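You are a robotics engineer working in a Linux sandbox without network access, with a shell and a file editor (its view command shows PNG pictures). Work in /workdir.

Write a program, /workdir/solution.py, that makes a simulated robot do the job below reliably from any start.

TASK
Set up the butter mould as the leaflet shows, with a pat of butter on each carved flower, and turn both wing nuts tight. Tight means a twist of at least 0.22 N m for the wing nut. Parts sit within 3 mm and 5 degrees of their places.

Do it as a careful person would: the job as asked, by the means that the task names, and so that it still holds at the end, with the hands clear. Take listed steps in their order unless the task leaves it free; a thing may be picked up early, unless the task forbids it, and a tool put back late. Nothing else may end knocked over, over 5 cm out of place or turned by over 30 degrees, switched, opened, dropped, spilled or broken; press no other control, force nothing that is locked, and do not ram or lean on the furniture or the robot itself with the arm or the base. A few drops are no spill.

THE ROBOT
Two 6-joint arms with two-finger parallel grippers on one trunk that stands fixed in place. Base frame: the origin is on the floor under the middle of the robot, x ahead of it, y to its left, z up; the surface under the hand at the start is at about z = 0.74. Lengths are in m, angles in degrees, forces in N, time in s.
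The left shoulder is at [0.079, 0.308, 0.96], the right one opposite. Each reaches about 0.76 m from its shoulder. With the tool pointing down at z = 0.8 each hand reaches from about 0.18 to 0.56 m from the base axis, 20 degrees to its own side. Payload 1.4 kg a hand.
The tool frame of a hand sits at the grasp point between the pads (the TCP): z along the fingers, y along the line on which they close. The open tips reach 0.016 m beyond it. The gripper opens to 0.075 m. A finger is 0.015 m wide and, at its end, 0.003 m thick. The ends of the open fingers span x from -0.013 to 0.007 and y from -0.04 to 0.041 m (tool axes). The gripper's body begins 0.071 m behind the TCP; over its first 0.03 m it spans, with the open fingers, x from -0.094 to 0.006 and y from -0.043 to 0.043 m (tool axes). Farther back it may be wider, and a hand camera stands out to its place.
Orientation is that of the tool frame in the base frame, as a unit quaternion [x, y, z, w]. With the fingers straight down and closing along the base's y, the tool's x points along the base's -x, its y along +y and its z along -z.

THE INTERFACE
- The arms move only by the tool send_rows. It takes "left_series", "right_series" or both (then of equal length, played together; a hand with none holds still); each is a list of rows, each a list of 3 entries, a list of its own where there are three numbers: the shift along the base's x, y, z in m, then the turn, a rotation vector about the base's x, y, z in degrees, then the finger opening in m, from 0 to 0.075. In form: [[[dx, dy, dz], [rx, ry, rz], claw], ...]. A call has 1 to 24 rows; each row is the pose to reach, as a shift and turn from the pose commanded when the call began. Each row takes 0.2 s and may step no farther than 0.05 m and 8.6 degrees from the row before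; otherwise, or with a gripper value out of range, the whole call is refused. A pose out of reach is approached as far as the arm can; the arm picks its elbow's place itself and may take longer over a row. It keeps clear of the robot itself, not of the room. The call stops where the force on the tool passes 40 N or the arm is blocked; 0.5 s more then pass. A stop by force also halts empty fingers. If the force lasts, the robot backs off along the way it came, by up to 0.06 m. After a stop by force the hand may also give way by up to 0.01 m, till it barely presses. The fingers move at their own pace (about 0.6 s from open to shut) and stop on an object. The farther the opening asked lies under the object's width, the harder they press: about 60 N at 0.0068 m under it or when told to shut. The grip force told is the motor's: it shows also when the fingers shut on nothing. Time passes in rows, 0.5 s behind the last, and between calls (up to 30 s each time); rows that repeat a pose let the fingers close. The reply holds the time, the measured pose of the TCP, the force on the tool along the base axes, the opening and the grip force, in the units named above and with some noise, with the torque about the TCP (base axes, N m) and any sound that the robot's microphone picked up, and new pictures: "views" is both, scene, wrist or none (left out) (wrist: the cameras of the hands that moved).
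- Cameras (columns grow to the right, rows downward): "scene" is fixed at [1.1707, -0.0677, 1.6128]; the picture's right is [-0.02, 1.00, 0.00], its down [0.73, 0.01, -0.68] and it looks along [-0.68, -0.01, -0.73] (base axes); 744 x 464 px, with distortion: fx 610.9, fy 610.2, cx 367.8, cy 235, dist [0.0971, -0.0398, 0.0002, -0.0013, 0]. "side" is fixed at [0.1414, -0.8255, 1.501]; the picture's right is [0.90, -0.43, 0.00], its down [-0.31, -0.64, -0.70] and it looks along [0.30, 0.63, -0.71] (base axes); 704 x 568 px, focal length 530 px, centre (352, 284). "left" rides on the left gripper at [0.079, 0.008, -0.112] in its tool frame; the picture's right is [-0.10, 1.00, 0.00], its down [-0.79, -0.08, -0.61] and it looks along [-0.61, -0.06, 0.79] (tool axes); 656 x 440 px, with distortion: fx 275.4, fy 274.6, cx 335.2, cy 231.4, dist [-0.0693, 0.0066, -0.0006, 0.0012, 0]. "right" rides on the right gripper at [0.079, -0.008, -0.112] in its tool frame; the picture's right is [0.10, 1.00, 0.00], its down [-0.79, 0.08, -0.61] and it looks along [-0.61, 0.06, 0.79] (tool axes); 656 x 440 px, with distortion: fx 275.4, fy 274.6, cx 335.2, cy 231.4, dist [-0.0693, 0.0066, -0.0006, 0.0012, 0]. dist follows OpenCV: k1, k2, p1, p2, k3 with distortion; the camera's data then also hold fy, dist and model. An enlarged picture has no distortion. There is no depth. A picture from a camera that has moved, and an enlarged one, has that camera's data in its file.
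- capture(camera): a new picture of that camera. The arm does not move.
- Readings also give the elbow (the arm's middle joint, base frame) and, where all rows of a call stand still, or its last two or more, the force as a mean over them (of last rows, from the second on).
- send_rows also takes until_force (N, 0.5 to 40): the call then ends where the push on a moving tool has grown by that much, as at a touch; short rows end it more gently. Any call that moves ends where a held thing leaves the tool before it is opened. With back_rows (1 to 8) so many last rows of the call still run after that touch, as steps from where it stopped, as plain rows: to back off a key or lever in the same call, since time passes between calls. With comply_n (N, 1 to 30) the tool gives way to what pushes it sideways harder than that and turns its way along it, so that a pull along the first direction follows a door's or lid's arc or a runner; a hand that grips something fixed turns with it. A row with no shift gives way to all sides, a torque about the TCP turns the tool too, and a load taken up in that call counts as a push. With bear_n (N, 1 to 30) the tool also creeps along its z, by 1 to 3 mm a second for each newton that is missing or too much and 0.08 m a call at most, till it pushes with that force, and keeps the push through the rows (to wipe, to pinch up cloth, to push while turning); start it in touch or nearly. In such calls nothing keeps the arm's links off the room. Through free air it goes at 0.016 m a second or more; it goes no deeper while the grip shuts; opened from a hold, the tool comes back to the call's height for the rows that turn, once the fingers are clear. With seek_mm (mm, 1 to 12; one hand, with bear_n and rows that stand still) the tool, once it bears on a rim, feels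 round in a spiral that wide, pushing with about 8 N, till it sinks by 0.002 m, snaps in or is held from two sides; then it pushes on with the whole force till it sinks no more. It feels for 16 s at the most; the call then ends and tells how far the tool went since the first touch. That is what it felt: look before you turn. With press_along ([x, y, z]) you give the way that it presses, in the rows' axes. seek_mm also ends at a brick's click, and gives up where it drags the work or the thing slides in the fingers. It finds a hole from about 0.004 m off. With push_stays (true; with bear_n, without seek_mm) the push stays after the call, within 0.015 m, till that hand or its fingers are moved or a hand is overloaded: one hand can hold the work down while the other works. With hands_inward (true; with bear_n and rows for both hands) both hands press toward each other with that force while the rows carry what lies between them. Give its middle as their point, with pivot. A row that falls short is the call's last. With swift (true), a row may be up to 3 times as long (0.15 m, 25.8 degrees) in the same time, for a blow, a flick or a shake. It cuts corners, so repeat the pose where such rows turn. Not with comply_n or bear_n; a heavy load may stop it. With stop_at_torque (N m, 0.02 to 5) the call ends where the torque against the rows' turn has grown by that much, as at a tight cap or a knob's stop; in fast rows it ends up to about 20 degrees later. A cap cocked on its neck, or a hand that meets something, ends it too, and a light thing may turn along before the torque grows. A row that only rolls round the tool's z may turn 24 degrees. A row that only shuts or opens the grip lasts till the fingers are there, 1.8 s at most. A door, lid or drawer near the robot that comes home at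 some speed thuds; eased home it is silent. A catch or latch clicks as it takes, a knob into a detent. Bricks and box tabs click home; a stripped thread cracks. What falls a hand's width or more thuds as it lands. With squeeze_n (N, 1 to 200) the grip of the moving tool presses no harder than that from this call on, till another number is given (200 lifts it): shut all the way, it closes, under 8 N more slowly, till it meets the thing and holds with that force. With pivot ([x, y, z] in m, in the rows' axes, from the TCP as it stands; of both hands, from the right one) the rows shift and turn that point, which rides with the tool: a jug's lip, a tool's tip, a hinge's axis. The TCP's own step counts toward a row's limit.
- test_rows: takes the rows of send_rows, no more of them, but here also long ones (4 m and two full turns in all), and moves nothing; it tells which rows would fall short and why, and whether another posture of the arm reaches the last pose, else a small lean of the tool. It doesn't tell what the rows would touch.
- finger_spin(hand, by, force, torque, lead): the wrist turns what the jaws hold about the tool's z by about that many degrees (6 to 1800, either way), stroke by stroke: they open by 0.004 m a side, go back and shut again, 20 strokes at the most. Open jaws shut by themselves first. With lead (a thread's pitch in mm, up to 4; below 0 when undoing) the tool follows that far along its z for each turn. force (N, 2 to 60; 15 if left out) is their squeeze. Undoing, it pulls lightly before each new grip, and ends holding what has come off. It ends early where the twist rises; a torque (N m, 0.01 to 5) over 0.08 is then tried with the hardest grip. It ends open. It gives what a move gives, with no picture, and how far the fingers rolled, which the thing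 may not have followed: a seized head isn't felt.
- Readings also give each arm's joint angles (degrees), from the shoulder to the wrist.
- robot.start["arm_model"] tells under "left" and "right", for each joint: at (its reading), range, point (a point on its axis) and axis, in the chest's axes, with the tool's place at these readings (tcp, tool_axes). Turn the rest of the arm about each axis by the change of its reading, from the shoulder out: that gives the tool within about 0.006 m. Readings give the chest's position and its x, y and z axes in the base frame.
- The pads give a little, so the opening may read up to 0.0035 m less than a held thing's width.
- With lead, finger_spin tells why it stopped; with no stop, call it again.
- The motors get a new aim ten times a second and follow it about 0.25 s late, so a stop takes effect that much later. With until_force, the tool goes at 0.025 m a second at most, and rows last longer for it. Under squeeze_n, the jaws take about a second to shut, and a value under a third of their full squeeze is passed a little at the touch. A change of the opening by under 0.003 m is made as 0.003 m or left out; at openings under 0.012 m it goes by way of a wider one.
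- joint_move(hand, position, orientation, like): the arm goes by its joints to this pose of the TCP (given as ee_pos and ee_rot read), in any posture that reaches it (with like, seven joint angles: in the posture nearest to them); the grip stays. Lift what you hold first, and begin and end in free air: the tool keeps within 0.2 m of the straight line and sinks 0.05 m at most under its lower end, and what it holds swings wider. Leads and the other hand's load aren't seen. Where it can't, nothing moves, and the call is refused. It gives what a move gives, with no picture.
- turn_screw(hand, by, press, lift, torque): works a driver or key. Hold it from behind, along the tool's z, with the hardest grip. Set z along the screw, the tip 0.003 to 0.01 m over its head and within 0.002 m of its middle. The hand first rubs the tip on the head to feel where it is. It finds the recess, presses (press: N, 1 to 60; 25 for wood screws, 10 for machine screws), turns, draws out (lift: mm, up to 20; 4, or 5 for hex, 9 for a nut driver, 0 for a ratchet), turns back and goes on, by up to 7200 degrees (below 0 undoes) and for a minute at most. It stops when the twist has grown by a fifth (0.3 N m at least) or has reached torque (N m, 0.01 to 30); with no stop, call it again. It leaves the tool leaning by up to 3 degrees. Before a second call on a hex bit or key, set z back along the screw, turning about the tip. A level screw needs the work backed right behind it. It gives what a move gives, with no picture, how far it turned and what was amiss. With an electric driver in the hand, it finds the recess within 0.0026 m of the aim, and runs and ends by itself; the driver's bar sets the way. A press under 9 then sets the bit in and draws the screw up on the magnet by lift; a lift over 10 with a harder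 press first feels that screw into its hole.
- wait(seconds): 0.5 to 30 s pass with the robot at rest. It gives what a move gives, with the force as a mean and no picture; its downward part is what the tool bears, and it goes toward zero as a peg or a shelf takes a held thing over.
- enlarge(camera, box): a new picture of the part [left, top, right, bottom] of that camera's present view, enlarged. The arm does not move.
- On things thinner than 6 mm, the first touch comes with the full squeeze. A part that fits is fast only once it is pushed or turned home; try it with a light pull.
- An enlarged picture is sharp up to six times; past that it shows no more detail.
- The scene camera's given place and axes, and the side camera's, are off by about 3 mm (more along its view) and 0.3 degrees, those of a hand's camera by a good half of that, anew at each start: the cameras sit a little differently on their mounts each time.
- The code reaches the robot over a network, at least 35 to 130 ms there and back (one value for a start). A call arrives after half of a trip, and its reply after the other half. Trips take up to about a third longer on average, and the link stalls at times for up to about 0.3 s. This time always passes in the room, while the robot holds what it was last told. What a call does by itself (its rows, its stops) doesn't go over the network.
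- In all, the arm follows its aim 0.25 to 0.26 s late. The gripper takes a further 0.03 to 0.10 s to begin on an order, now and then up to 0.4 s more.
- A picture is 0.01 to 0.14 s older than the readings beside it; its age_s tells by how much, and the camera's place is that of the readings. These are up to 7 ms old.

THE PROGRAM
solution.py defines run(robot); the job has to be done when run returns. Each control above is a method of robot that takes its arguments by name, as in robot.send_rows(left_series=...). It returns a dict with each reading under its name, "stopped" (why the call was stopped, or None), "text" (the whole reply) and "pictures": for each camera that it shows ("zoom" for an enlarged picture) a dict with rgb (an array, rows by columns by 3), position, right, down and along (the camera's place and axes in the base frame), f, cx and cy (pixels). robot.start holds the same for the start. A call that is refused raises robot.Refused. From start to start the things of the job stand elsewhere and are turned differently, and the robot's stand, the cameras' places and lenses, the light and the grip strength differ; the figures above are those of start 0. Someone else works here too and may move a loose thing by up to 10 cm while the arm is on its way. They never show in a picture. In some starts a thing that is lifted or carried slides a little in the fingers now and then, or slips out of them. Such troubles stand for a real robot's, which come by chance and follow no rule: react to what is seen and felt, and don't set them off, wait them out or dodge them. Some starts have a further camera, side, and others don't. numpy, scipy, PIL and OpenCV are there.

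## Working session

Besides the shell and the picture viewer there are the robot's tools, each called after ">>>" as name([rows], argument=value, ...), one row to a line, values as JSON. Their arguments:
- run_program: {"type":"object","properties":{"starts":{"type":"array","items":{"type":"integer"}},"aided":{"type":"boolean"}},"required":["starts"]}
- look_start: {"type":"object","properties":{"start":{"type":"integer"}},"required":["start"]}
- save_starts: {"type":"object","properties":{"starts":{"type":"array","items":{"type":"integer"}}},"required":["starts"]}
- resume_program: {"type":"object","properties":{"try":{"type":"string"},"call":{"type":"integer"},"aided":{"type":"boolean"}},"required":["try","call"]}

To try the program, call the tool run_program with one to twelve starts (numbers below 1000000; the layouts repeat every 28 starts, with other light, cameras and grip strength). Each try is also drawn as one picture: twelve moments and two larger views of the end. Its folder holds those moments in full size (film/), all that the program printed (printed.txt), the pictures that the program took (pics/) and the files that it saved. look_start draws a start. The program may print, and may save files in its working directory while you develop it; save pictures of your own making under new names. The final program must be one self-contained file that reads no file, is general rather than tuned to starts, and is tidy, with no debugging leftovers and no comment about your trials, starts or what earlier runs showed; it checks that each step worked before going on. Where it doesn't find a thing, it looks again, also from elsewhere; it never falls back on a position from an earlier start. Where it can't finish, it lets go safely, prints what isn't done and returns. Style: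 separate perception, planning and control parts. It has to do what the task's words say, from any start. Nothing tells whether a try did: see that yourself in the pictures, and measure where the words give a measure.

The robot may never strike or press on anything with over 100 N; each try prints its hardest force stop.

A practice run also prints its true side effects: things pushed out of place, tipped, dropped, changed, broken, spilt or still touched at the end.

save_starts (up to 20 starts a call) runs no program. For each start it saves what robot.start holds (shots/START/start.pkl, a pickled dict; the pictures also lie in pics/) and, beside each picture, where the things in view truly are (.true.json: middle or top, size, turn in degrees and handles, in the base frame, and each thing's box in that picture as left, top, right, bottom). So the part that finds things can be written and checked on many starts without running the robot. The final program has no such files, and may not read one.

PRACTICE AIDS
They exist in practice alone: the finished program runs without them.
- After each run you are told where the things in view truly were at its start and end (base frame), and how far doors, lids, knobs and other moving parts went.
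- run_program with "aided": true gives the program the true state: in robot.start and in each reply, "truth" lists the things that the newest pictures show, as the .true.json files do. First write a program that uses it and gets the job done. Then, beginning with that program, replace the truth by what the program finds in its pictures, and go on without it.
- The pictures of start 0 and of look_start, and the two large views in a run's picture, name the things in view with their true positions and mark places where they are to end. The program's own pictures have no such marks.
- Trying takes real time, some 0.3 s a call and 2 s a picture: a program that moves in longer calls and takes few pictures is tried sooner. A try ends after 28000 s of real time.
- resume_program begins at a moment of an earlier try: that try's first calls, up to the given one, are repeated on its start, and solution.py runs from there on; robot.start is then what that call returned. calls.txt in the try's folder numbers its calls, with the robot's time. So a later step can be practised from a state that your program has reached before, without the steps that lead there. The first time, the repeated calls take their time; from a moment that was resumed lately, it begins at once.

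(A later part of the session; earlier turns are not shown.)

```bash
cd /workdir; cat src/skills.py
```

```text
from control import *


class Stuck(Exception):
    """The job cannot be finished."""


class Seat:
    """A part's place in the base's frame. It is let go `drop` above it and may first touch at the `entries` above it."""

    def __init__(self, kind, x, y, z, turn=0, entries=(), drop=0):
        self.kind, self.pose = kind, pose(rot_z(turn * DEG), np.array([x, y, z]) * MM)
        self.entries, self.drop = np.array(entries) * MM, drop * MM
        self.thing, self.hand, self.done = None, None, False

    def poses(self):
        return [self.pose @ pose(rot_z(a * DEG)) for a in range(0, 360, 30 if self.kind == "wing nut" else 180)]


def leaflet_steps():
    return [[Seat("carved plate", x, 0, 24, entries=[5]) for x in (-39, 39)],
            [Seat("long side", 0, y, 18, entries=[18, 6]) for y in (-29, 29)],
            [Seat("cross board", x, 0, 24, 90, entries=[50, 22]) for x in (0, -78, 78)],
            [Seat("butter pat", x, 0, 36, entries=[38], drop=23) for x in (-39, 39)],
            [Seat("pressing block", x, 0, 64, entries=[10]) for x in (-39, 39)],
            [Seat("press bar", 0, 0, 97, entries=[23])],
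            [Seat("wing nut", x, 0, 118, entries=[2]) for x in (-118, 118)]]


NUT_DOWN, PITCH, TIGHT = 0.111, 1.25 * MM, 0.48
BOSS_GRASP = pinch(0, 0, 3.5 * MM, 0, 0)


def squeeze_for(move):
    if move.thing.kind == "wing nut":
        return 10 if move.width > 0.03 else 25
    return 4 if move.thing.kind == "butter pat" else 200


def resting_doubt(thing, place, shift_mm, turn_deg):
    """The covariance of a thing that rests on the table or on other things; a lying nut may also roll onto a wing."""
    cov = spread((shift_mm, shift_mm, 0.2), (0.2, 0.2, turn_deg)) + is_perched(thing.kind, place) * spread(3, 4)
    return cov + (thing.kind == "wing nut" and rest_of(thing.kind, place) == 1) * spread(0, (0, 0, 12), place[:3, :3])


class Worker:
    """The handling skills."""

    def __init__(self, link, world, planner):
        self.link, self.world, self.planner = link, world, planner
        self.arms = {hand: Arm(link, world, name) for name, hand in world.hands.items()}
        self.finder, self.base = Finder(world), None

    def note(self, *words):
        pass

    def way(self, arm, goal, opening):
        up, middle, over = self.planner.path(arm.hand, goal, arm.opening if opening is None else opening)
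        rise = arm.straight(up, 0.025) if norm(pose_gap(arm.hand.tool, up)[0]) > 2 * MM else []
        return rise + [middle, over] + arm.straight(goal, 0.02, over)

    def travel(self, arm, goal, opening=None, look=True):
        arm.go(self.way(arm, goal, opening), opening, look=look)

    def park(self, needed=None):
        """Takes the arms home, both at once if both are out, unless only the needed one is."""
        homes = {arm: mirrored(hand, *HOME) for hand, arm in self.arms.items()}
        out = [arm for arm, home in homes.items() if norm(pose_gap(arm.hand.tool, home)[0]) > 0.05]
        if len(out) == 2:
            go_together({arm: self.way(arm, homes[arm], None) for arm in out})
        elif out and out[0] is not needed:
            self.travel(out[0], homes[out[0]], look=False)

    def call_on(self, hand):
        """The arm of this hand, with the other one out of its way."""
        self.park(self.arms[hand])
        return self.arms[hand]

    def look_from(self, hand, tool):
        """The arm of this hand, with a picture from this pose or as near to it as it gets."""
        arm = self.call_on(hand)
        try:
            self.travel(arm, tool, OPEN)
        except FellShort:
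            arm.rest()
        return arm

    def survey(self):
        """Finds the parts and maps the table: from across it, from high above, and if need be from nearer by."""
        for hand, arm in self.arms.items():
            arm.go([mirrored(hand, *HOME)], OPEN)
        self.finder.take_in(View(self.link.capture(camera="scene")["pictures"]["scene"]), self.world.cameras["scene"])
        for rows in (HIGH_LOOKOUTS, LOW_LOOKOUTS):
            for hand, tool in self.planner.lookouts(rows):
                self.finder.take_in(View(self.look_from(hand, tool).picture), hand)
            self.finder.settle()
            missing = [looks.shape.name for looks in self.finder.missing() if looks.shape.name != "leaflet"]
            if not missing:
                self.finder.add_holders()
            self.planner.floor = self.finder.floor()
            if not missing:
                self.base = self.world.of_kind("base")[0]
                return
        raise Stuck("not found: " + ", ".join(missing))

    def search_views(self, point):
        """Pictures of the place round the point, then of the whole table, each with its camera and how far to look."""
        view = self.glance(point + box_dots((-0.12, 0.12), (-0.12, 0.12), (0, 0), 1))
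        if view:
            yield view, self.world.cameras["scene"], 0.15
        for views, reach in ((self.planner.vantages(point), 0.15), (self.planner.lookouts(LOW_LOOKOUTS + HIGH_LOOKOUTS), 1.5)):
            for hand, tool in views:
                arm = self.look_from(hand, tool)
                arm.look()
                yield arm.view, hand, reach

    def find_again(self, thing):
        """Looks for a lost thing till one picture shows it clearly or two agree."""
        earlier = []
        for view, camera, reach in self.search_views(thing.centre):
            sighting = self.finder.spot(view, thing, reach)
            self.note("spot", view, thing, sighting)
            if sighting and sighting.quality > 0.5:
                if sighting.quality > 0.78 or any(norm(s.centre - sighting.centre) < 8 * MM for s in earlier):
                    self.world.relocate(thing, sighting.pose, resting_doubt(thing, sighting.pose, 3, 4), camera)
                    return
                earlier.append(sighting)
        raise Stuck("a %s cannot be found" % thing.kind)

    def distrust(self, thing):
        """Allows for a thing having slid between the pads, or having been pushed."""
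        if thing.holder:
            about_pads = carried(np.eye(3), thing.grip[:3, 3] - PAD)
            turn = min(0.6 / thing.shape.size.max(), 10)
            self.world.loosen(thing, about_pads @ spread((5, 0.4, 5), (turn / 4, turn, turn / 4)) @ about_pads.T)
        else:
            self.world.loosen(thing, spread(3, 4) if thing.base else resting_doubt(thing, thing.pose, 8, 8))

    def watch(self, arm, *things):
        """Looks from the hand, and once more with less trust in the model if one of these things does not fit."""
        state = self.world.state()
        arm.look()
        self.note("look", arm, things)
        doubtful = [t for t in things if not t.fits()]
        if doubtful:
            self.world.restore(state)
            arm.rest()
            self.world.slacken(arm.hand, 9)
            for t in doubtful:
                self.distrust(t)
            state = self.world.state()
            arm.look()
            self.note("look", arm, things)
            for t in things:
                if not t.fits(0.5 if t.holder else 0.4 if t.base or t is self.base else 0.62):
                    self.world.restore(state)
                    t.lost = not t.holder and not t.base
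                    raise Trouble("the %s is not where it should be" % t.kind)
        for t in self.planner.loose():
            if t.seen[1] > 40 and not t.holder:
                t.strikes = (t.strikes + 1) * (t.seen[0] < 0.4)

    def glance(self, points, *things):
        """Fits the model to an enlarged picture of these points from the scene camera, if it shows them, and returns it."""
        camera = self.world.cameras["scene"]
        box = camera.box_round(points)
        if not box:
            return None
        view, state = View(self.link.enlarge(camera="scene", box=box)["pictures"]["zoom"]), self.world.state()
        self.world.observe(view, camera)
        self.note("glance", view, things)
        for thing in things[:1]:
            if not thing.fits():
                share, first = thing.seen[0], self.world.state()
                self.world.restore(state)
                self.distrust(thing)
                self.world.observe(view, camera)
                self.note("glance", view, things)
                if not thing.fits(max(share + 0.12, 0.55)):
                    self.world.restore(first)
        return view

    def steer(self, arm, target, tolerance, tries=3):
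        """Corrects by the readings till the tool is at the pose."""
        for _ in range(tries):
            if norm(pose_gap(arm.hand.tool, target)[0]) < tolerance:
                break
            arm.go([target], pace=0.3)

    def pick(self, arm, move):
        thing, hand = move.thing, arm.hand

        def tool(height):
            return raised(stance(thing) @ move.tool, height)

        thing.tried_grasps.append((hand, move.tool))
        over = apply(thing.pose, thing.shape.corners)[:, 2].max() - apply(tool(0), CLOUD.hull)[:, 2].min()
        self.travel(arm, tool(over + 0.04), move.opening)
        self.watch(arm, thing)
        arm.go(arm.straight(tool(over + 0.005)), look=True)
        self.watch(arm, thing)
        touching = thing.kind == "wing nut" and rest_of(thing.kind, thing.pose) > 0
        arm.go(arm.straight(tool(3 * MM * touching), 0.006), look=True)
        self.watch(arm, thing)
        self.steer(arm, tool(3 * MM * touching), 1.5 * MM)
        if touching:
            arm.go(arm.straight(tool(-1.5 * MM), 0.003), free=False)
        self.note("grasp", arm, tool(0))
        miss, ahead = pose_gap(hand.tool, tool(0))[0], -unit(np.cross(UP, hand.tool[:3, 1]))
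        short = np.clip(miss @ ahead, 0, 0.02 * (hand.joints[2] < CREEPS_BELOW))
        if norm(miss - ahead * short) > 8 * MM:
            raise Trouble("the hand does not get to the " + thing.kind)
        thing.lost, thing.guesses = True, [thing.pose]
        arm.grip(0, squeeze_n=squeeze_for(move))
        self.note("width", hand.width / MM, move.width / MM)
        if abs(hand.width - move.width + 1 * MM) > (12 if move.rough else 3.5) * MM:
            raise Trouble("the grip on the %s failed" % thing.kind)
        planned, grip = inv(move.tool), inv(hand.tool) @ thing.pose
        d, turn = pose_gap(planned, grip)
        grip, cov = moved(planned, d * [1, 0, 1], turn * [0, 1, 0]), spread((0.8, 0.2, 0.8), (0.4, 1.5, 0.25))
        if move.rough:
            grip, cov = between(planned, inv(hand.tool) @ thing.pose, 0.5), spread(3, (3, 3, 12), planned[:3, :3] @ thing.pose[:3, :3].T)
        elif thing.kind == "butter pat":
            across = np.abs(move.tool[:2, 1])
            thing.shape = make_butter(squeezed=1 - across * (1 - (hand.width + 0.2 * MM) / move.width))
        elif thing.kind == "pressing block" or (thing.kind == "wing nut" and not touching):
            grip = moved(grip, turn=planned[:3, 2] * (turn @ planned[:3, 2]))
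            cov = cov + spread(0, (0, 0, 3), planned[:3, :3])
        elif thing.kind == "wing nut":
            grip = inv(hand.tool) @ thing.pose
            grip = moved(grip, -apply(grip, UP * WING_TIP) * [0, 1, 0])
            about_tips = carried(np.eye(3), -grip[:3, 2] * WING_TIP)
            cov = about_tips @ spread((1, 0.3, 1), (4, 7, 4)) @ about_tips.T
        self.world.take(thing, hand, grip, cov)
        arm.go(arm.straight(raised(hand.tool, 0.03), 0.01), look=True)
        self.watch(arm, thing)

    def let_go(self, arm, move, opening):
        self.world.put(move.thing, move.thing.pose, spread(1.5, 2), arm.hand)
        arm.grip(opening, 2)

    def put_down(self, arm, move):
        thing = move.thing

        def tool(height):
            planned = move.place @ (move.tool if move.rough or thing.kind == "wing nut" else inv(thing.grip))
            lowest = apply(planned @ thing.grip, thing.shape.corners)[:, 2].min()
            return raised(planned, TABLE + height - lowest)

        self.travel(arm, tool(0.02))
        arm.look()
        arm.go(arm.straight(tool(-1.5 * MM), 0.005), free=False)
        self.note("tilt", math.degrees(math.acos(thing.pose[2, 2])))
        if apply(thing.pose, thing.shape.corners)[:, 2].min() > TABLE + 5 * MM:
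            self.planner.floor.shun(move.place[:3, 3])
            move.tries += 1
            raise Trouble("the %s does not get down to the table" % thing.kind)
        self.let_go(arm, move, move.opening)
        rest = at_rest(thing.kind, thing.pose)
        self.world.put(thing, rest, resting_doubt(thing, rest, 2.5, 5), arm.hand)
        thing.guesses = []
        back = -unit(arm.hand.tool[:3, 2] * [1, 1, 0]) * 0.02 * (move.opening < move.width + 7 * MM)
        clear = moved(arm.hand.tool, back + UP * 4 * MM)
        arm.go(arm.straight(clear, 0.007) + arm.straight(raised(clear, 0.046), start=clear), look=True)
        self.watch(arm, thing)

    def swing(self, arm, move, droop):
        """Lets the bar turn to this slope in a light grip on one end, with its other end on the table."""
        bar, level = move.thing, move.place @ move.tool
        ahead, length = -unit(np.cross(UP, level[:3, 1])), bar.shape.size[0] / 2 - RAKE_HOLD[0]
        way = [moved(level, length * (ahead * (1 - math.cos(a)) + UP * math.sin(a))) for a in np.linspace(move.droop, droop, 12)]
        self.travel(arm, raised(way[0], 0.005), look=False)
        arm.grip(0, 3, squeeze_n=2)
        move.droop = droop
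        arm.go(way, free=False)
        arm.grip(0, 3, squeeze_n=200)
        self.world.take(bar, arm.hand, about(PAD, rot_y(droop)) @ inv(move.tool), spread((2, 0.2, 2), (0.4, 3, 0.4)))
        arm.go(arm.straight(raised(arm.hand.tool, 0.02)), look=True)
        self.watch(arm, bar)

    def rake(self, arm, move):
        """Draws a far part nearer with the end of the bar, which is then to go back to where it lay."""
        bar, (thing, pull) = move.thing, move.rakes
        start = moved(move.place @ move.tool @ about(PAD, rot_y(DROOP)) @ inv(move.tool), -thing.pose[:3, 3])
        move.rakes, move.goal, move.place = None, None, bar.guesses[0]
        thing.rakes += 1

        def tool(height, part=0.0):
            return moved(start, thing.pose[:3, 3] + UP * height + pull * part) @ inv(bar.grip)

        self.swing(arm, move, DROOP)
        self.travel(arm, tool(0.04))
        self.watch(arm, bar, thing)
        arm.go(arm.straight(tool(0.01)), look=True)
        self.watch(arm, bar, thing)
        self.glance(apply(thing.pose, thing.shape.corners), bar, thing)
        self.note("grasp", arm, tool(0.01))
        low, end = -5 * MM, 1 + 0.02 / norm(pull)
        way = arm.straight(tool(low), 0.005) + arm.straight(tool(low, end), 0.008, tool(low))
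        arm.go(way + arm.straight(tool(0.04, end - 0.1), 0.012, way[-1]), free=False)
        there = moved(thing.pose, pull * 0.9)
        self.world.put(thing, there, resting_doubt(thing, there, 15, 15))
        thing.lost, thing.guesses, thing.tried_grasps = True, [there], []

    def deliver(self, move):
        """Takes the part in the hand to its seat or to its place on the table."""
< truncated lines 307-326 >
...(raised(arm.hand.tool, 0.04), 0.008))

    def misfit(self, thing, place):
        """How far the part's lower corners are from over their places, and how high the highest is above its place."""
        corners = np.array([(x, y, 0) for x in (-0.5, 0.5) for y in (-0.5, 0.5)]) * thing.shape.size
        gaps = apply(inv(place) @ thing.pose, corners) - corners
        return np.abs(gaps[:, :2]).max(), gaps[:, 2].max()

    def hover(self, arm, thing, local, height, tolerance):
        """Brings the held part over its seat, and corrects it by eye."""
        for _ in range(3):
            arm.go(arm.straight(self.base.pose @ raised(local, height) @ inv(thing.grip), 0.008), look=True)
            self.watch(arm, thing, self.base)
            if self.misfit(thing, self.base.pose @ local)[0] < tolerance:
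                break
        self.note("align", thing, self.base.pose @ local)

    def peck(self, arm, thing, local, entry, depth):
        """Lowers the part past an entry. Where it lands on the rim, the picture shows how to aim the next try."""
        offset, limit, rng = np.zeros(3), np.array([4 * MM, 4 * MM, 2 * DEG]), np.random.default_rng(0)

        def tool(height):
            return self.base.pose @ local @ pose(rot_z(offset[2]), (*offset[:2], height)) @ inv(thing.grip)

        for attempt in range(12):
            above = tool(entry + 4 * MM)
            arm.go([above] * 3 + arm.straight(tool(depth), 0.0025, above), pace=0.3, free=False, look=True)
            self.world.jolt(thing)
            self.watch(arm, thing, self.base)
            if attempt % 3 == 1 or thing.kind == "butter pat":
                self.glance(apply(thing.pose, thing.shape.corners), thing, self.base)
            self.note("down", thing, self.base.pose @ local, entry, depth, arm.hand.force, offset)
            if self.misfit(thing, self.base.pose @ local)[1] < entry - 2.5 * MM:
                return offset
            at = inv(self.base.pose @ local) @ thing.pose
            scatter = rng.normal(size=3) * [0.6 * MM, 0.6 * MM, 0.5 * MM / thing.shape.size[0]] * (attempt > 2)
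            offset = np.clip(offset - 0.7 * np.array([*at[:2, 3], yaw_of(at)]) + scatter, -limit, limit)
        raise Trouble("the %s does not go in" % thing.kind)

    def sweep_in(self, arm, thing, local):
        """Drags a long side's lower corner across the groove till it drops in, then lowers the other end."""
        out, end = np.sign(local[1, 3] * local[1, 1]), np.sign(apply(inv(thing.grip), PAD)[0])
        corner = np.array([end * 98, out * 5, 0]) * MM

        def play(step, *keys):
            """Each key: the corner's shift toward its end, outward and up (mm), and how far the other end is raised."""
            path = [arm.hand.tool]
            for x, y, z, pitch in keys:
                at = pose(rot_y(end * pitch * DEG), corner + np.array([end * x, out * y, z]) * MM) @ shift(*-corner)
                path += arm.straight(self.base.pose @ local @ at @ inv(thing.grip), step * MM, path[-1])
            arm.go(path[1:], free=z > 20, look=True)
            self.world.jolt(thing)
            self.watch(arm, thing, self.base)
            self.note("down", thing, self.base.pose @ local, 0, z * MM, arm.hand.force, np.zeros(3))
            return apply(inv(self.base.pose @ local) @ thing.pose, corner)[2]

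        for attempt in range(4):
            play(8, (-6, 3.5 + attempt, 23, 2))
            low = play(1.5, (-6, 3.5 + attempt, 9, 2), (-6, 1, 0, 2), (-6, -7, 0, 2), (-6, 5, 0, 2), (-6, 0, 0, 2))
            for reach in (8, 9, 10):
                if 2.5 * MM < low < 12 * MM:
                    low = play(2, (-6, -reach, 0, 2), (-6, reach, 0, 2), (-6, -reach, 0, 2), (-6, 0, 0, 2))
            for _ in range(2 * (low < 3.5 * MM)):
                play(3, (-4, 0, 1, 2), (7, 0, 1, 2), (7, 0, 0, 0), (6, 0, -2, -1), (0, 0, -3, 0))
                if self.misfit(thing, self.base.pose @ local)[1] < 3 * MM:
                    return
        raise Trouble("the long side does not go in")

    def insert(self, arm, move):
        thing, (seat, local) = move.thing, move.goal
        thing.guesses.append(self.base.pose @ local)
        self.travel(arm, self.base.pose @ raised(local, seat.entries[0] + 0.022) @ inv(thing.grip))
        self.watch(arm, thing, self.base)
        self.hover(arm, thing, local, seat.entries[0] + 0.009, 4 * MM)
        self.glance(apply(thing.pose, thing.shape.corners), thing, self.base)
        if thing.kind == "long side":
            self.sweep_in(arm, thing, local)
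        else:
            self.hover(arm, thing, local, seat.entries[0] + 0.004, 1.5 * MM)
            for entry in seat.entries:
                offset = self.peck(arm, thing, local, entry, max(entry - 7 * MM, -3 * MM))
            end = pose(rot_z(offset[2] / 2), (*offset[:2] / 2, seat.drop or -3 * MM))
            arm.go(arm.straight(self.base.pose @ local @ end @ inv(thing.grip), 0.005), free=False, look=True)
            self.world.jolt(thing)
            self.watch(arm, thing, self.base)
            self.note("down", thing, self.base.pose @ local, 0, 0, arm.hand.force, offset)
        if self.misfit(thing, self.base.pose @ local)[1] > seat.drop + 0.012:
            raise Trouble("the %s does not go down" % thing.kind)
        self.let_go(arm, move, move.width + (0.02 if seat.drop else 0.007))
        place, tilts = self.base.pose @ local, np.minimum(1.5, 2 * MM / thing.shape.size[[1, 0, 0]] / DEG)
        self.world.put(thing, place, spread((1, 1, 1.5), tilts, place[:3, :3]), self.base)
        arm.go(arm.straight(raised(arm.hand.tool, 0.05), 0.01), look=True)
        self.watch(arm, thing, self.base)
        self.note("placed", thing, self.base.pose @ local)
        if not self.settle_in(thing, seat):
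            self.glance(apply(thing.pose, thing.shape.corners), thing, self.base)
            if not self.settle_in(thing, seat):
                raise Trouble("the %s does not sit right" % thing.kind)

    def settle_in(self, thing, seat):
        """Takes the part as built in if it sits in the seat. Returns whether it does."""
        sideways, high = min(self.misfit(thing, self.base.pose @ local) for local in seat.poses())
        if sideways < 3.5 * MM and high < (8 if seat.drop else 3.5) * MM:
            thing.base, seat.thing, seat.done = self.base, thing, True
        return seat.done

    def on_stud(self, seat, yaw, height):
        return pose(rot_z(yaw), apply(self.base.pose, [*seat.pose[:2, 3], height]))

    def stroke_ends(self, hand, seat, grasp):
        """The nut's turn with the wrist wound back, and at the end of a stroke, which leaves room for tightening."""
        ends = []
        for roll in (-102 * DEG, 78 * DEG):
            yaw = math.atan2(*(self.on_stud(seat, 0, 0)[:3, 3] - hand.kin.foot)[1::-1]) - roll
            yaw -= math.atan2(-grasp[0, 1], grasp[1, 1])
            for _ in range(4):
                yaw += wrap(hand.joints_for(self.on_stud(seat, yaw, NUT_DOWN) @ grasp)[5] - roll)
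            ends.append(yaw)
        return ends

    def turn(self, arm, seat, grasp, start, end, height, **options):
        yaws = np.linspace(start, end, int(abs(end - start) / (7.9 * DEG)) + 2)[1:]
        return arm.go([self.on_stud(seat, yaw, height) @ grasp for yaw in yaws], **options)

    def start_nut(self, arm, move):
        """Sets the nut on its stud and gives it a first turn, till a light pull no longer lifts it."""
        thing, seat, hand = move.thing, move.goal[0], arm.hand
        rest = seat.pose[2, 3]
        for attempt in range(4):
            first, last = self.stroke_ends(hand, seat, inv(thing.grip))
            local = inv(self.base.pose) @ self.on_stud(seat, first, rest)
            self.travel(arm, self.base.pose @ raised(local, 0.022) @ inv(thing.grip))
            self.watch(arm, thing, self.base)
            self.hover(arm, thing, local, 0.009, 2 * MM)
            self.glance(apply(thing.pose, thing.shape.corners), thing, self.base)
            self.hover(arm, thing, local, 0.005, 0.8 * MM)
            arm.go(arm.straight(self.base.pose @ raised(local, -0.004) @ inv(thing.grip), 0.002), free=False)
            self.turn(arm, seat, inv(thing.grip), first, last, rest - 0.004, free=False, stop_at_torque=0.15)
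            low = hand.tool
            arm.go(arm.straight(raised(low, 0.009), 0.003), free=False)
            self.note("pull", (hand.tool[2, 3] - low[2, 3]) / MM, hand.force)
            if hand.tool[2, 3] - low[2, 3] < 0.004:
                arm.go([low], free=False)
                there = self.on_stud(seat, yaw_of(thing.pose), rest)
                self.world.put(thing, there, spread((0.3, 0.3, 1), (0.5, 0.5, 8)), self.base)
                thing.base, seat.thing, seat.hand = self.base, thing, hand
                arm.grip(OPEN, 2)
                return
        raise Trouble("the wing nut does not take the thread")

    def find_wings(self, arm, thing):
        """Looks at a nut on its stud, whichever way its wings point."""
        def agreement(where):
            others = [t for t in self.world.known if t is not thing]
            share, count = support(arm.view, Body(thing.shape, where), others, arm.hand.bodies())
            return (share - 0.5) * count

        self.watch(arm, self.base)
        best = max((moved(thing.pose, turn=UP * a * DEG) for a in range(-90, 90, 6)), key=agreement)
        if agreement(best) > agreement(thing.pose) + 2:
            self.world.put(thing, best, spread((0.3, 0.3, 0.8), (0.3, 0.3, 4)), self.base)
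            self.world.observe(arm.view, arm.hand, [thing], rough=False)

    def screw_down(self, seat):
        """Turns a nut down its stud, half a turn at a time, and then tight."""
        thing, hand, arm = seat.thing, seat.hand, self.call_on(seat.hand)
        first, last = self.stroke_ends(hand, seat, BOSS_GRASP)

        def height():
            return float(np.clip((inv(self.base.pose) @ thing.pose)[2, 3], NUT_DOWN, seat.pose[2, 3]))

        def wound_back():
            return first + 11 * DEG - (first + 11 * DEG - yaw_of(thing.pose)) % math.pi

        def turned():
            return (first + last) / 2 + wrap(yaw_of(hand.tool @ inv(BOSS_GRASP)) - (first + last) / 2)

        if norm(apply(hand.tool, PAD) - thing.centre) > 0.008:
            self.travel(arm, self.on_stud(seat, wound_back(), height() + 0.03) @ BOSS_GRASP, OPEN)
            self.find_wings(arm, thing)
            arm.go(arm.straight(self.on_stud(seat, wound_back(), height()) @ BOSS_GRASP, 0.008))
        stops = 0
        for stroke in range(22):
            for _ in range(3):
                self.turn(arm, seat, BOSS_GRASP, turned(), wound_back(), height(), look=True)
                self.find_wings(arm, thing)
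                if abs(wrap(wound_back() - turned(), math.pi)) < 12 * DEG:
                    break
            arm.grip(0, squeeze_n=30)
            start, stopped = turned(), False
            if abs(hand.width - 17 * MM) < 4 * MM:
                stopped = self.turn(arm, seat, BOSS_GRASP, start, last, height() - 1.5 * MM, free=False, stop_at_torque=0.13)
            stops = (stops + 1) * stopped
            self.note("stroke", thing, seat, height() / MM, hand.width / MM, stopped, hand.torque[2])
            seat.done = stopped and height() < NUT_DOWN + (1 + min(stops, 2) * 1.5) * MM and self.tighten(arm, seat, turned())
            arm.grip(OPEN)
            gone = turned() - start
            there = self.on_stud(seat, yaw_of(thing.pose) + gone, max(height() + PITCH * gone / (2 * math.pi), NUT_DOWN))
            self.world.put(thing, there, spread((0.3, 0.3, 0.6), (0.3, 0.3, 12)), self.base)
            if seat.done:
                arm.go(arm.straight(raised(hand.tool, 0.04), 0.01))
                return
        raise Trouble("the wing nut does not come tight")

    def tighten(self, arm, seat, yaw):
        """Turns on in small steps till the wrist shows the twist, with a margin for its friction."""
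        arm.grip(0, 2, squeeze_n=200)
        for step in range(1, 12):
            arm.go([self.on_stud(seat, yaw - step * 3 * DEG, NUT_DOWN) @ BOSS_GRASP] * 2, free=False)
            self.note("twist", arm.hand.torque[2])
            if arm.hand.torque[2] > TIGHT or arm.hand.joints[5] > 110 * DEG:
                break
        tight = arm.hand.torque[2] > TIGHT
        arm.go([arm.hand.tool], free=False)
        return tight

    def move_base(self, site):
        """Takes the base by both studs to its site."""
        def plan():
            way = self.planner.carry_base(base, site)
            if not way:
                raise Trouble("the base cannot be taken by both studs")
            return way

        base = self.base
        self.park()
        for attempt in range(2):
            go_together({self.arms[hand]: self.way(self.arms[hand], raised(start, 0.075), 0.045)
                         for hand, (start, _) in plan()[0].items()}, 0.045, views="wrist")
            for arm in self.arms.values():
                self.watch(arm, base)
            tools, site, lift = plan()
            if all(norm(pose_gap(hand.tool, ends[0])[1]) < 0.3 for hand, ends in tools.items()):
                break
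        arms = {self.arms[hand]: ends for hand, ends in tools.items()}
        go_together({arm: arm.straight(raised(start, 0.06)) + arm.straight(start, start=raised(start, 0.06))
                     for arm, (start, _) in arms.items()})
        for arm, (start, _) in arms.items():
            self.steer(arm, start, 1.5 * MM)
            arm.grip(0, squeeze_n=30)
            self.note("width", arm.hand.width / MM, 16)
            if abs(arm.hand.width - 15.5 * MM) > 3 * MM:
                raise Trouble("the grip on a stud failed")
        first = base.pose
        studs = {arm: apply(inv(first), apply(ends[0], PAD)) for arm, ends in arms.items()}
        count = int(max(norm(pose_gap(*ends)[0]) for ends in arms.values()) / 0.012) + 2

        def tool(arm, part, height):
            m = between(*arms[arm], part)
            return moved(m, apply(between(first, site, part), studs[arm]) - apply(m, PAD) + UP * height)

        rises = np.linspace(0, lift, int(lift / 0.01) + 2)[1:]
        way = [(0, h) for h in rises] + [(p, lift) for p in np.linspace(0, 1, count)[1:]] + [(1, lift - h) for h in rises]
        go_together({arm: [tool(arm, *at) for at in way] for arm in arms})
        a, b = sorted(arms, key=lambda arm: studs[arm][0])
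        pads = [apply(arm.hand.tool, PAD) for arm in (a, b)]
        where = pose(rot_z(math.atan2(*(pads[1] - pads[0])[1::-1])), (*np.mean(pads, 0)[:2], TABLE))
        self.note("base", where, site, lift)
        self.world.put(base, where, spread((3, 3, 0.2), (0.1, 0.1, 1.5)))
        for arm in arms:
            arm.grip(0.045, 2)
        go_together({arm: arm.straight(raised(arm.hand.tool, 0.08)) for arm in arms}, views="wrist")
        for arm in arms:
            self.watch(arm, base)
```

```bash
cd /workdir; sed -n 303,330p src/skills.py; cat src/job.py; cat src/control.py
```

```text
        thing.lost, thing.guesses, thing.tried_grasps = True, [there], []

    def deliver(self, move):
        """Takes the part in the hand to its seat or to its place on the table."""
        arm = self.call_on(move.hand)
        move.tries += 1
        if move.rakes:
            self.rake(arm, move)
        if move.droop:
            self.swing(arm, move, 0)
        if not move.goal:
            self.put_down(arm, move)
        elif move.thing.kind == "wing nut":
            self.start_nut(arm, move)
        else:
            self.insert(arm, move)

    def withdraw(self, arm):
        """Lifts a hand that is down among the things; an empty one opens a little first."""
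        if arm.hand.tool[2, 3] < TABLE + 0.17:
            if not arm.hand.load:
                arm.go([arm.hand.tool], min(arm.hand.width + 0.012, OPEN), free=False)
            with contextlib.suppress(FellShort):
                arm.go(arm.straight(raised(arm.hand.tool, 0.04), 0.008))

    def misfit(self, thing, place):
        """How far the part's lower corners are from over their places, and how high the highest is above its place."""
        corners = np.array([(x, y, 0) for x in (-0.5, 0.5) for y in (-0.5, 0.5)]) * thing.shape.size
from skills import *

# ---------------------------------------------------------------- the job

MOST_STEPS, MOST_TROUBLES = 110, 30


class Job:
    """Follows the leaflet, planning each piece of work afresh from what the model holds."""

    def __init__(self, worker):
        self.worker, self.world, self.planner = worker, worker.world, worker.planner
        self.steps, self.move = leaflet_steps(), None
        self.site, self.base_moves, self.prepared, self.corridors = None, 0, set(), {}

    @property
    def base(self):
        return self.worker.base

    def seats_for(self, kind):
        return [seat for step in self.steps for seat in step if seat.kind == kind and not seat.thing]

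    def route(self, thing, seats, where, **options):
        """The way of a part to one of these seats, with the base at `where`. A nut goes to the stud on its own side."""
        hands = list(self.world.hands.values())
        if thing.kind == "wing nut":
            seats = sorted(seats, key=lambda seat: (where @ seat.pose)[1, 3])
            nuts = sorted((t for t in self.world.of_kind("wing nut") if not t.base), key=lambda t: t.pose[1, 3])
            seats = [seats[min(nuts.index(thing), len(seats) - 1)]]
            hands = [self.world.hands["left" if (where @ seats[0].pose)[1, 3] > where[1, 3] else "right"]]
        goals = [(seat, local) for seat in seats for local in seat.poses()]
        move = self.planner.route(thing, [where @ raised(local, seat.drop) for seat, local in goals], hands, **options)
        if move and move.goal is not None:
            move.goal = goals[move.goal]
        return move

    def route_in_turn(self, thing, where, aside=False):
        """The way of a part to its seat, with all built in by then that the leaflet has before it."""
        order = [step[0].kind for step in self.steps]
        left = [t for t in self.world.things if t is not thing and t is not self.base
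                and (t.kind not in order or order.index(t.kind) >= order.index(thing.kind))]
        later = Relief(self.planner.floor, left + [Body(self.base.shape if thing.kind == order[0] else MOULD, where)])
        return self.route(thing, self.seats_for(thing.kind), where, aside=aside, later=later)

    def keep_clear(self, where):
        self.planner.reserved = [footprint(self.base.shape, where, 0.03)] + [
            corridor for thing, corridor in self.corridors.items() if not thing.base]

    def unblock(self, thing, seats):
        """The move that takes another part out of the way of the hand that is to fetch this one, or None."""
        others = sorted((t for t in self.planner.loose() if t is not thing), key=lambda t: norm(t.centre - thing.centre))
        for other in others[:4]:
            move = self.route(thing, seats, self.base.pose, without=other)
            if move:
                self.corridors[thing] = apply(stance(thing) @ move.tool, CLOUD.hull * 1.2)
                self.keep_clear(self.base.pose)
                return self.route_in_turn(other, self.base.pose, aside=True)
        return None

    def rake_for(self, thing):
        """The move with the bar that serves to draw a far part nearer, or None."""
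        bar = self.world.of_kind("press bar")[0]
        if thing in self.planner.loose() and thing is not bar and not bar.base and thing.rakes < 3:
            for place, pull in self.planner.rakes(thing, bar)[:12]:
                move = self.planner.route(bar, [place, place @ pose(rot_z(math.pi))], self.planner.hands, as_rake=True)
                if move and move.cost < 12:
                    move.rakes = None if move.goal is None else (thing, pull)
                    return move
        return None

    def carry(self, move):
        if move.spare() < (STRAIN if move.thing.tried_grasps else 0.03):
            move = self.rake_for(move.thing) or move
        self.move = move
        self.worker.note("move", move)
        self.worker.pick(self.worker.call_on(move.hand), move)
        self.worker.deliver(move)

    def prepare(self):
        """Clears the site, brings the base there, and moves the parts that could not be fetched once the mould stands.
        Returns whether there was something to do."""
        if self.site is None:
            self.site = self.planner.site(self.base)
        sited = norm(pose_gap(self.base.pose, self.site)[0]) < 0.02 and abs(
            wrap(yaw_of(self.base.pose) - yaw_of(self.site), math.pi)) < 10 * DEG or self.base_moves >= 3
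        where = self.base.pose if sited else self.site
        self.keep_clear(where)
        in_way = self.planner.fallen_on(self.base) + ([] if sited else self.planner.lying_on(self.base, where))
        for thing in in_way + [t for t in self.planner.loose() if t not in self.prepared]:
            move = self.route_in_turn(thing, where, aside=thing in in_way)
            if not move and min(norm((thing.centre - hand.kin.foot)[:2]) for hand in self.planner.hands) > 0.55:
                move = self.rake_for(thing)
            if move and move.goal and move.thing is thing:
                self.prepared.add(thing)
            elif move:
                self.carry(move)
                return True
        if not sited:
            self.base_moves, self.prepared = self.base_moves + 1, set()
            self.worker.move_base(self.site)
        return not sited

    def build(self, step):
        """Brings a part of this step nearer to its seat, or screws it down."""
        started = [seat for seat in step if seat.thing and not seat.done]
        if started:
            return self.worker.screw_down(started[0])
        seat = next(seat for seat in step if not seat.done)
        seats = self.seats_for(seat.kind) if seat.kind == "wing nut" else [seat]
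        self.keep_clear(self.base.pose)
        parts = [t for t in self.world.of_kind(seat.kind) if not t.base]
        if seat.kind != "wing nut" and any(self.worker.settle_in(t, seat) for t in parts):
            return None
        moves = [self.route(t, seats, self.base.pose) if t in parts else self.route_in_turn(t, self.base.pose, aside=True)
                 for t in self.planner.fallen_on(self.base)]
        if not any(moves):
            moves = [self.route(t, seats, self.base.pose) for t in parts]
        if not any(moves):
            moves = [self.unblock(t, seats) or self.rake_for(t) for t in parts]
        if not any(moves):
            raise Stuck("there is no way to fetch a " + seat.kind)
        self.carry(min(filter(None, moves), key=lambda move: move.cost))

    def advance(self):
        """Does the next piece of work. Returns False when there is none left."""
        step = next((step for step in self.steps if not all(seat.done for seat in step)), None)
        lost = [t for t in self.world.things if t.lost or t.strikes > 2]
        if step is None:
            return False
        if self.base is None:
            self.worker.survey()
        elif self.move and self.move.thing.holder and not self.base.lost:
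            if self.move.tries > 1 and not self.move.droop:
                self.move = self.planner.aside(self.move.hand)
            self.worker.deliver(self.move)
        elif lost:
            lost[0].lost = True
            self.worker.find_again(lost[0])
        elif any(seat.thing for seat in self.steps[0]) or not self.prepare():
            self.build(step)
        return True

    def recover(self):
        """Takes note of what has left the fingers, and gets the hands clear."""
        for hand, arm in self.worker.arms.items():
            if hand.has_lost_load():
                thing = hand.load
                self.world.put(thing, at_rest(thing.kind, thing.pose), spread(30, 30))
                thing.lost = True
        for arm in self.worker.arms.values():
            self.worker.withdraw(arm)

    def work(self):
        troubles, shaken = 0, False
        for _ in range(MOST_STEPS):
            try:
                if shaken:
                    self.recover()
                shaken = False
                if not self.advance():
                    return
            except (Trouble, self.worker.link.Refused) as trouble:
                print("Trouble:", trouble)
                troubles, shaken = troubles + 1, True
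                if troubles > MOST_TROUBLES:
                    break
        raise Stuck("too many tries have failed")

    def finish(self):
        """Puts down what a hand still holds, takes the hands away, and tells what is left."""
        for _ in range(3):
            try:
                self.recover()
                if self.move and self.move.thing.holder:
                    self.worker.deliver(self.move if self.move.droop else self.planner.aside(self.move.hand))
                self.worker.park()
                break
            except (Trouble, self.worker.link.Refused) as trouble:
                print("Trouble:", trouble)
        left = [seat.kind for step in self.steps for seat in step if not seat.done]
        print("Not done: " + ", ".join(left) if left else "The mould is set up and both wing nuts are tight.")


def run(robot):
    world = World(robot.start)
    job = Job(Worker(robot, world, Planner(world)))
    try:
        job.work()
    except Stuck as reason:
        print("Giving up:", reason)
    finally:
        job.finish()
from planning import *

# ---------------------------------------------------------------- control

ROW_SHIFT, ROW_TURN, MAX_ROWS = 0.045, 8.4 * DEG, 24
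CREEPS_BELOW = 36 * DEG  # With a straighter elbow the hand takes seconds to get to where it is read.


class Trouble(Exception):
    """A step did not go as planned; the job makes things safe, looks again and plans anew."""


class FellShort(Trouble):
    """The arm could not take a pose, and its call ended there."""


class Lag:
    """How far each joint comes to rest from its aim: friction against the last motion, and sag. Learnt on the way."""

    def __init__(self):
        self.state = np.column_stack([np.array([0.13, 0.3, 0.25, 0.12, 0.2, 0.15]), np.zeros(6)]) * DEG
        self.cov = np.tile(np.diag([0.12 * DEG, 0.2 * DEG]) ** 2, (6, 1, 1))

    def lead(self, motion):
        return self.state[:, 0] * np.tanh(motion / (0.04 * DEG)) + self.state[:, 1]

    def learn(self, motion, travel, lag):
        self.cov[:, 0, 0] += (0.01 * DEG) ** 2
        self.cov[:, 1, 1] += (0.02 * DEG) ** 2 + (0.004 * travel) ** 2
        for j in np.flatnonzero(np.abs(motion) > 0.08 * DEG):
            row = np.array([np.sign(motion[j]), 1])
            gain = self.cov[j] @ row / (row @ self.cov[j] @ row + (0.06 * DEG) ** 2)
            self.state[j] += gain * np.clip(lag[j] - row @ self.state[j], -0.4 * DEG, 0.4 * DEG)
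            self.cov[j] -= np.outer(gain, row @ self.cov[j])


def falls_short(reply):
    return "out of reach" in reply["text"]


def check(reply):
    if reply["stopped"]:
        raise Trouble(reply["stopped"])
    if falls_short(reply):
        raise FellShort("a pose is out of reach")


class Arm:
    """Moves one hand by true poses and looks through its camera."""

    def __init__(self, link, world, name):
        self.link, self.world, self.name = link, world, name
        self.hand = world.hands[name]
        self.kin, self.lag = self.hand.kin, Lag()
        self.aim = self.hand.reading.copy()
        self.opening = min(self.hand.width, OPEN)
        self.picture = self.view = None
        self.adrift = False

    def rows(self, aims):
        return [[d.tolist(), (a / DEG).tolist(), self.opening] for d, a in (pose_gap(self.aim, p) for p in aims)]

    def update(self, reply, aim):
        ended = bool(reply["stopped"]) or falls_short(reply)
        self.aim = self.hand.reading.copy() if ended else aim
        self.adrift |= ended
        self.picture = reply["pictures"].get(self.name)

    def send(self, aims, opening=None, look=False, **options):
        """Plays these commanded poses. Returns whether the torque that was asked for stopped it."""
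        self.opening = self.opening if opening is None else float(np.clip(opening, 0, OPEN))
        for first in range(0, len(aims), MAX_ROWS):
            part = aims[first:first + MAX_ROWS]
            if look and first + MAX_ROWS >= len(aims):
                options["views"] = "wrist"
            reply = self.link.send_rows(**{self.name + "_series": self.rows(part)}, **options)
            self.world.take_reading(reply)
            self.update(reply, part[-1])
            if "torque grew" in (reply["stopped"] or ""):
                return True
            if self.hand.has_lost_load():
                raise Trouble("the part has left the fingers")
            check(reply)
        return False

    def aims(self, tools, pace=1.0):
        """Commanded poses that take the tool through these true poses, straight in joint space, ahead by the lag."""
        aims, aimed, was = [self.aim], self.kin.solve(self.aim)[0], self.hand.joints_for(self.hand.tool)
        for tool, before in zip(tools, [None, *tools]):
            if tool is before:
                aims.append(aims[-1])
                continue
            q = self.hand.joints_for(tool)
            goal, count = q + self.lag.lead(q - was), 1
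            while True:
                leg = [aims[-1]] + [self.kin.frames(aimed + (goal - aimed) * i / count)[2] for i in range(1, count + 1)]
                gaps = [pose_gap(a, b) for a, b in zip(leg, leg[1:])]
                over = max(max(norm(d) / ROW_SHIFT, norm(a) / ROW_TURN) for d, a in gaps) / pace
                if over <= 1 or count > 200:
                    break
                count = max(count + 1, int(count * over))
            aims, aimed, was = aims + leg[1:], goal, q
        return aims[1:]

    def go(self, tools, opening=None, pace=1.0, free=True, **options):
        """Moves through these true poses; `free` says that nothing is touched on the way."""
        before = self.hand.joints_for(self.hand.tool)
        last = self.hand.joints_for(tools[-2]) if len(tools) > 1 else before
        aims = self.aims(tools, pace)
        settling = 14 if self.kin.solve(aims[-1])[0][2] < CREEPS_BELOW else 1
        stopped = self.send(aims + aims[-1:] * settling, opening, **options)
        if free and not stopped:
            now = self.hand.joints_for(self.hand.tool)
            motion = self.hand.joints_for(tools[-1]) - last if len(tools) > 1 else now - before
            likely = self.kin.frames(now + self.lag.lead(motion))[2]
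            if self.adrift or (settling == 1 and norm(pose_gap(likely, self.aim)[0]) > 0.012):
                self.aim, self.adrift = likely, False
            elif settling == 1:
                self.lag.learn(motion, np.abs(now - before).max(), self.kin.solve(self.aim)[0] - now)
        return stopped

    def straight(self, tool, step=0.015, start=None):
        """True poses on the straight way to this one, from where the tool is or from `start`."""
        start = self.hand.tool if start is None else start
        d, a = pose_gap(start, tool)
        count = max(1, math.ceil(max(norm(d) / step, norm(a) / (ROW_TURN * 0.9))))
        return [between(start, tool, i / count) for i in range(1, count + 1)]

    def grip(self, opening, rows=1, **options):
        return self.send([self.aim] * rows, opening, **options)

    def rest(self):
        self.send([self.aim] * 2, look=True)

    def look(self):
        """Fits the model to the picture from where the hand now is."""
        self.view = View(self.picture or self.link.capture(camera=self.name)["pictures"][self.name])
        self.picture = None
        self.world.observe(self.view, self.hand)


def go_together(paths, opening=None, **options):
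    """Takes the arms through their true poses, row by row."""
    for arm in paths:
        arm.opening = arm.opening if opening is None else opening
    aims = {arm: arm.aims(tools) for arm, tools in paths.items()}
    count = max(map(len, aims.values()))
    aims = {arm: [rows[len(rows) * i // count] for i in range(count)] + rows[-1:] for arm, rows in aims.items()}
    for first in range(0, count + 1, MAX_ROWS):
        parts = {arm: rows[first:first + MAX_ROWS] for arm, rows in aims.items()}
        reply = next(iter(aims)).link.send_rows(**{arm.name + "_series": arm.rows(p) for arm, p in parts.items()}, **options)
        next(iter(aims)).world.take_reading(reply)
        for arm, part in parts.items():
            arm.update(reply, part[-1])
        check(reply)
```

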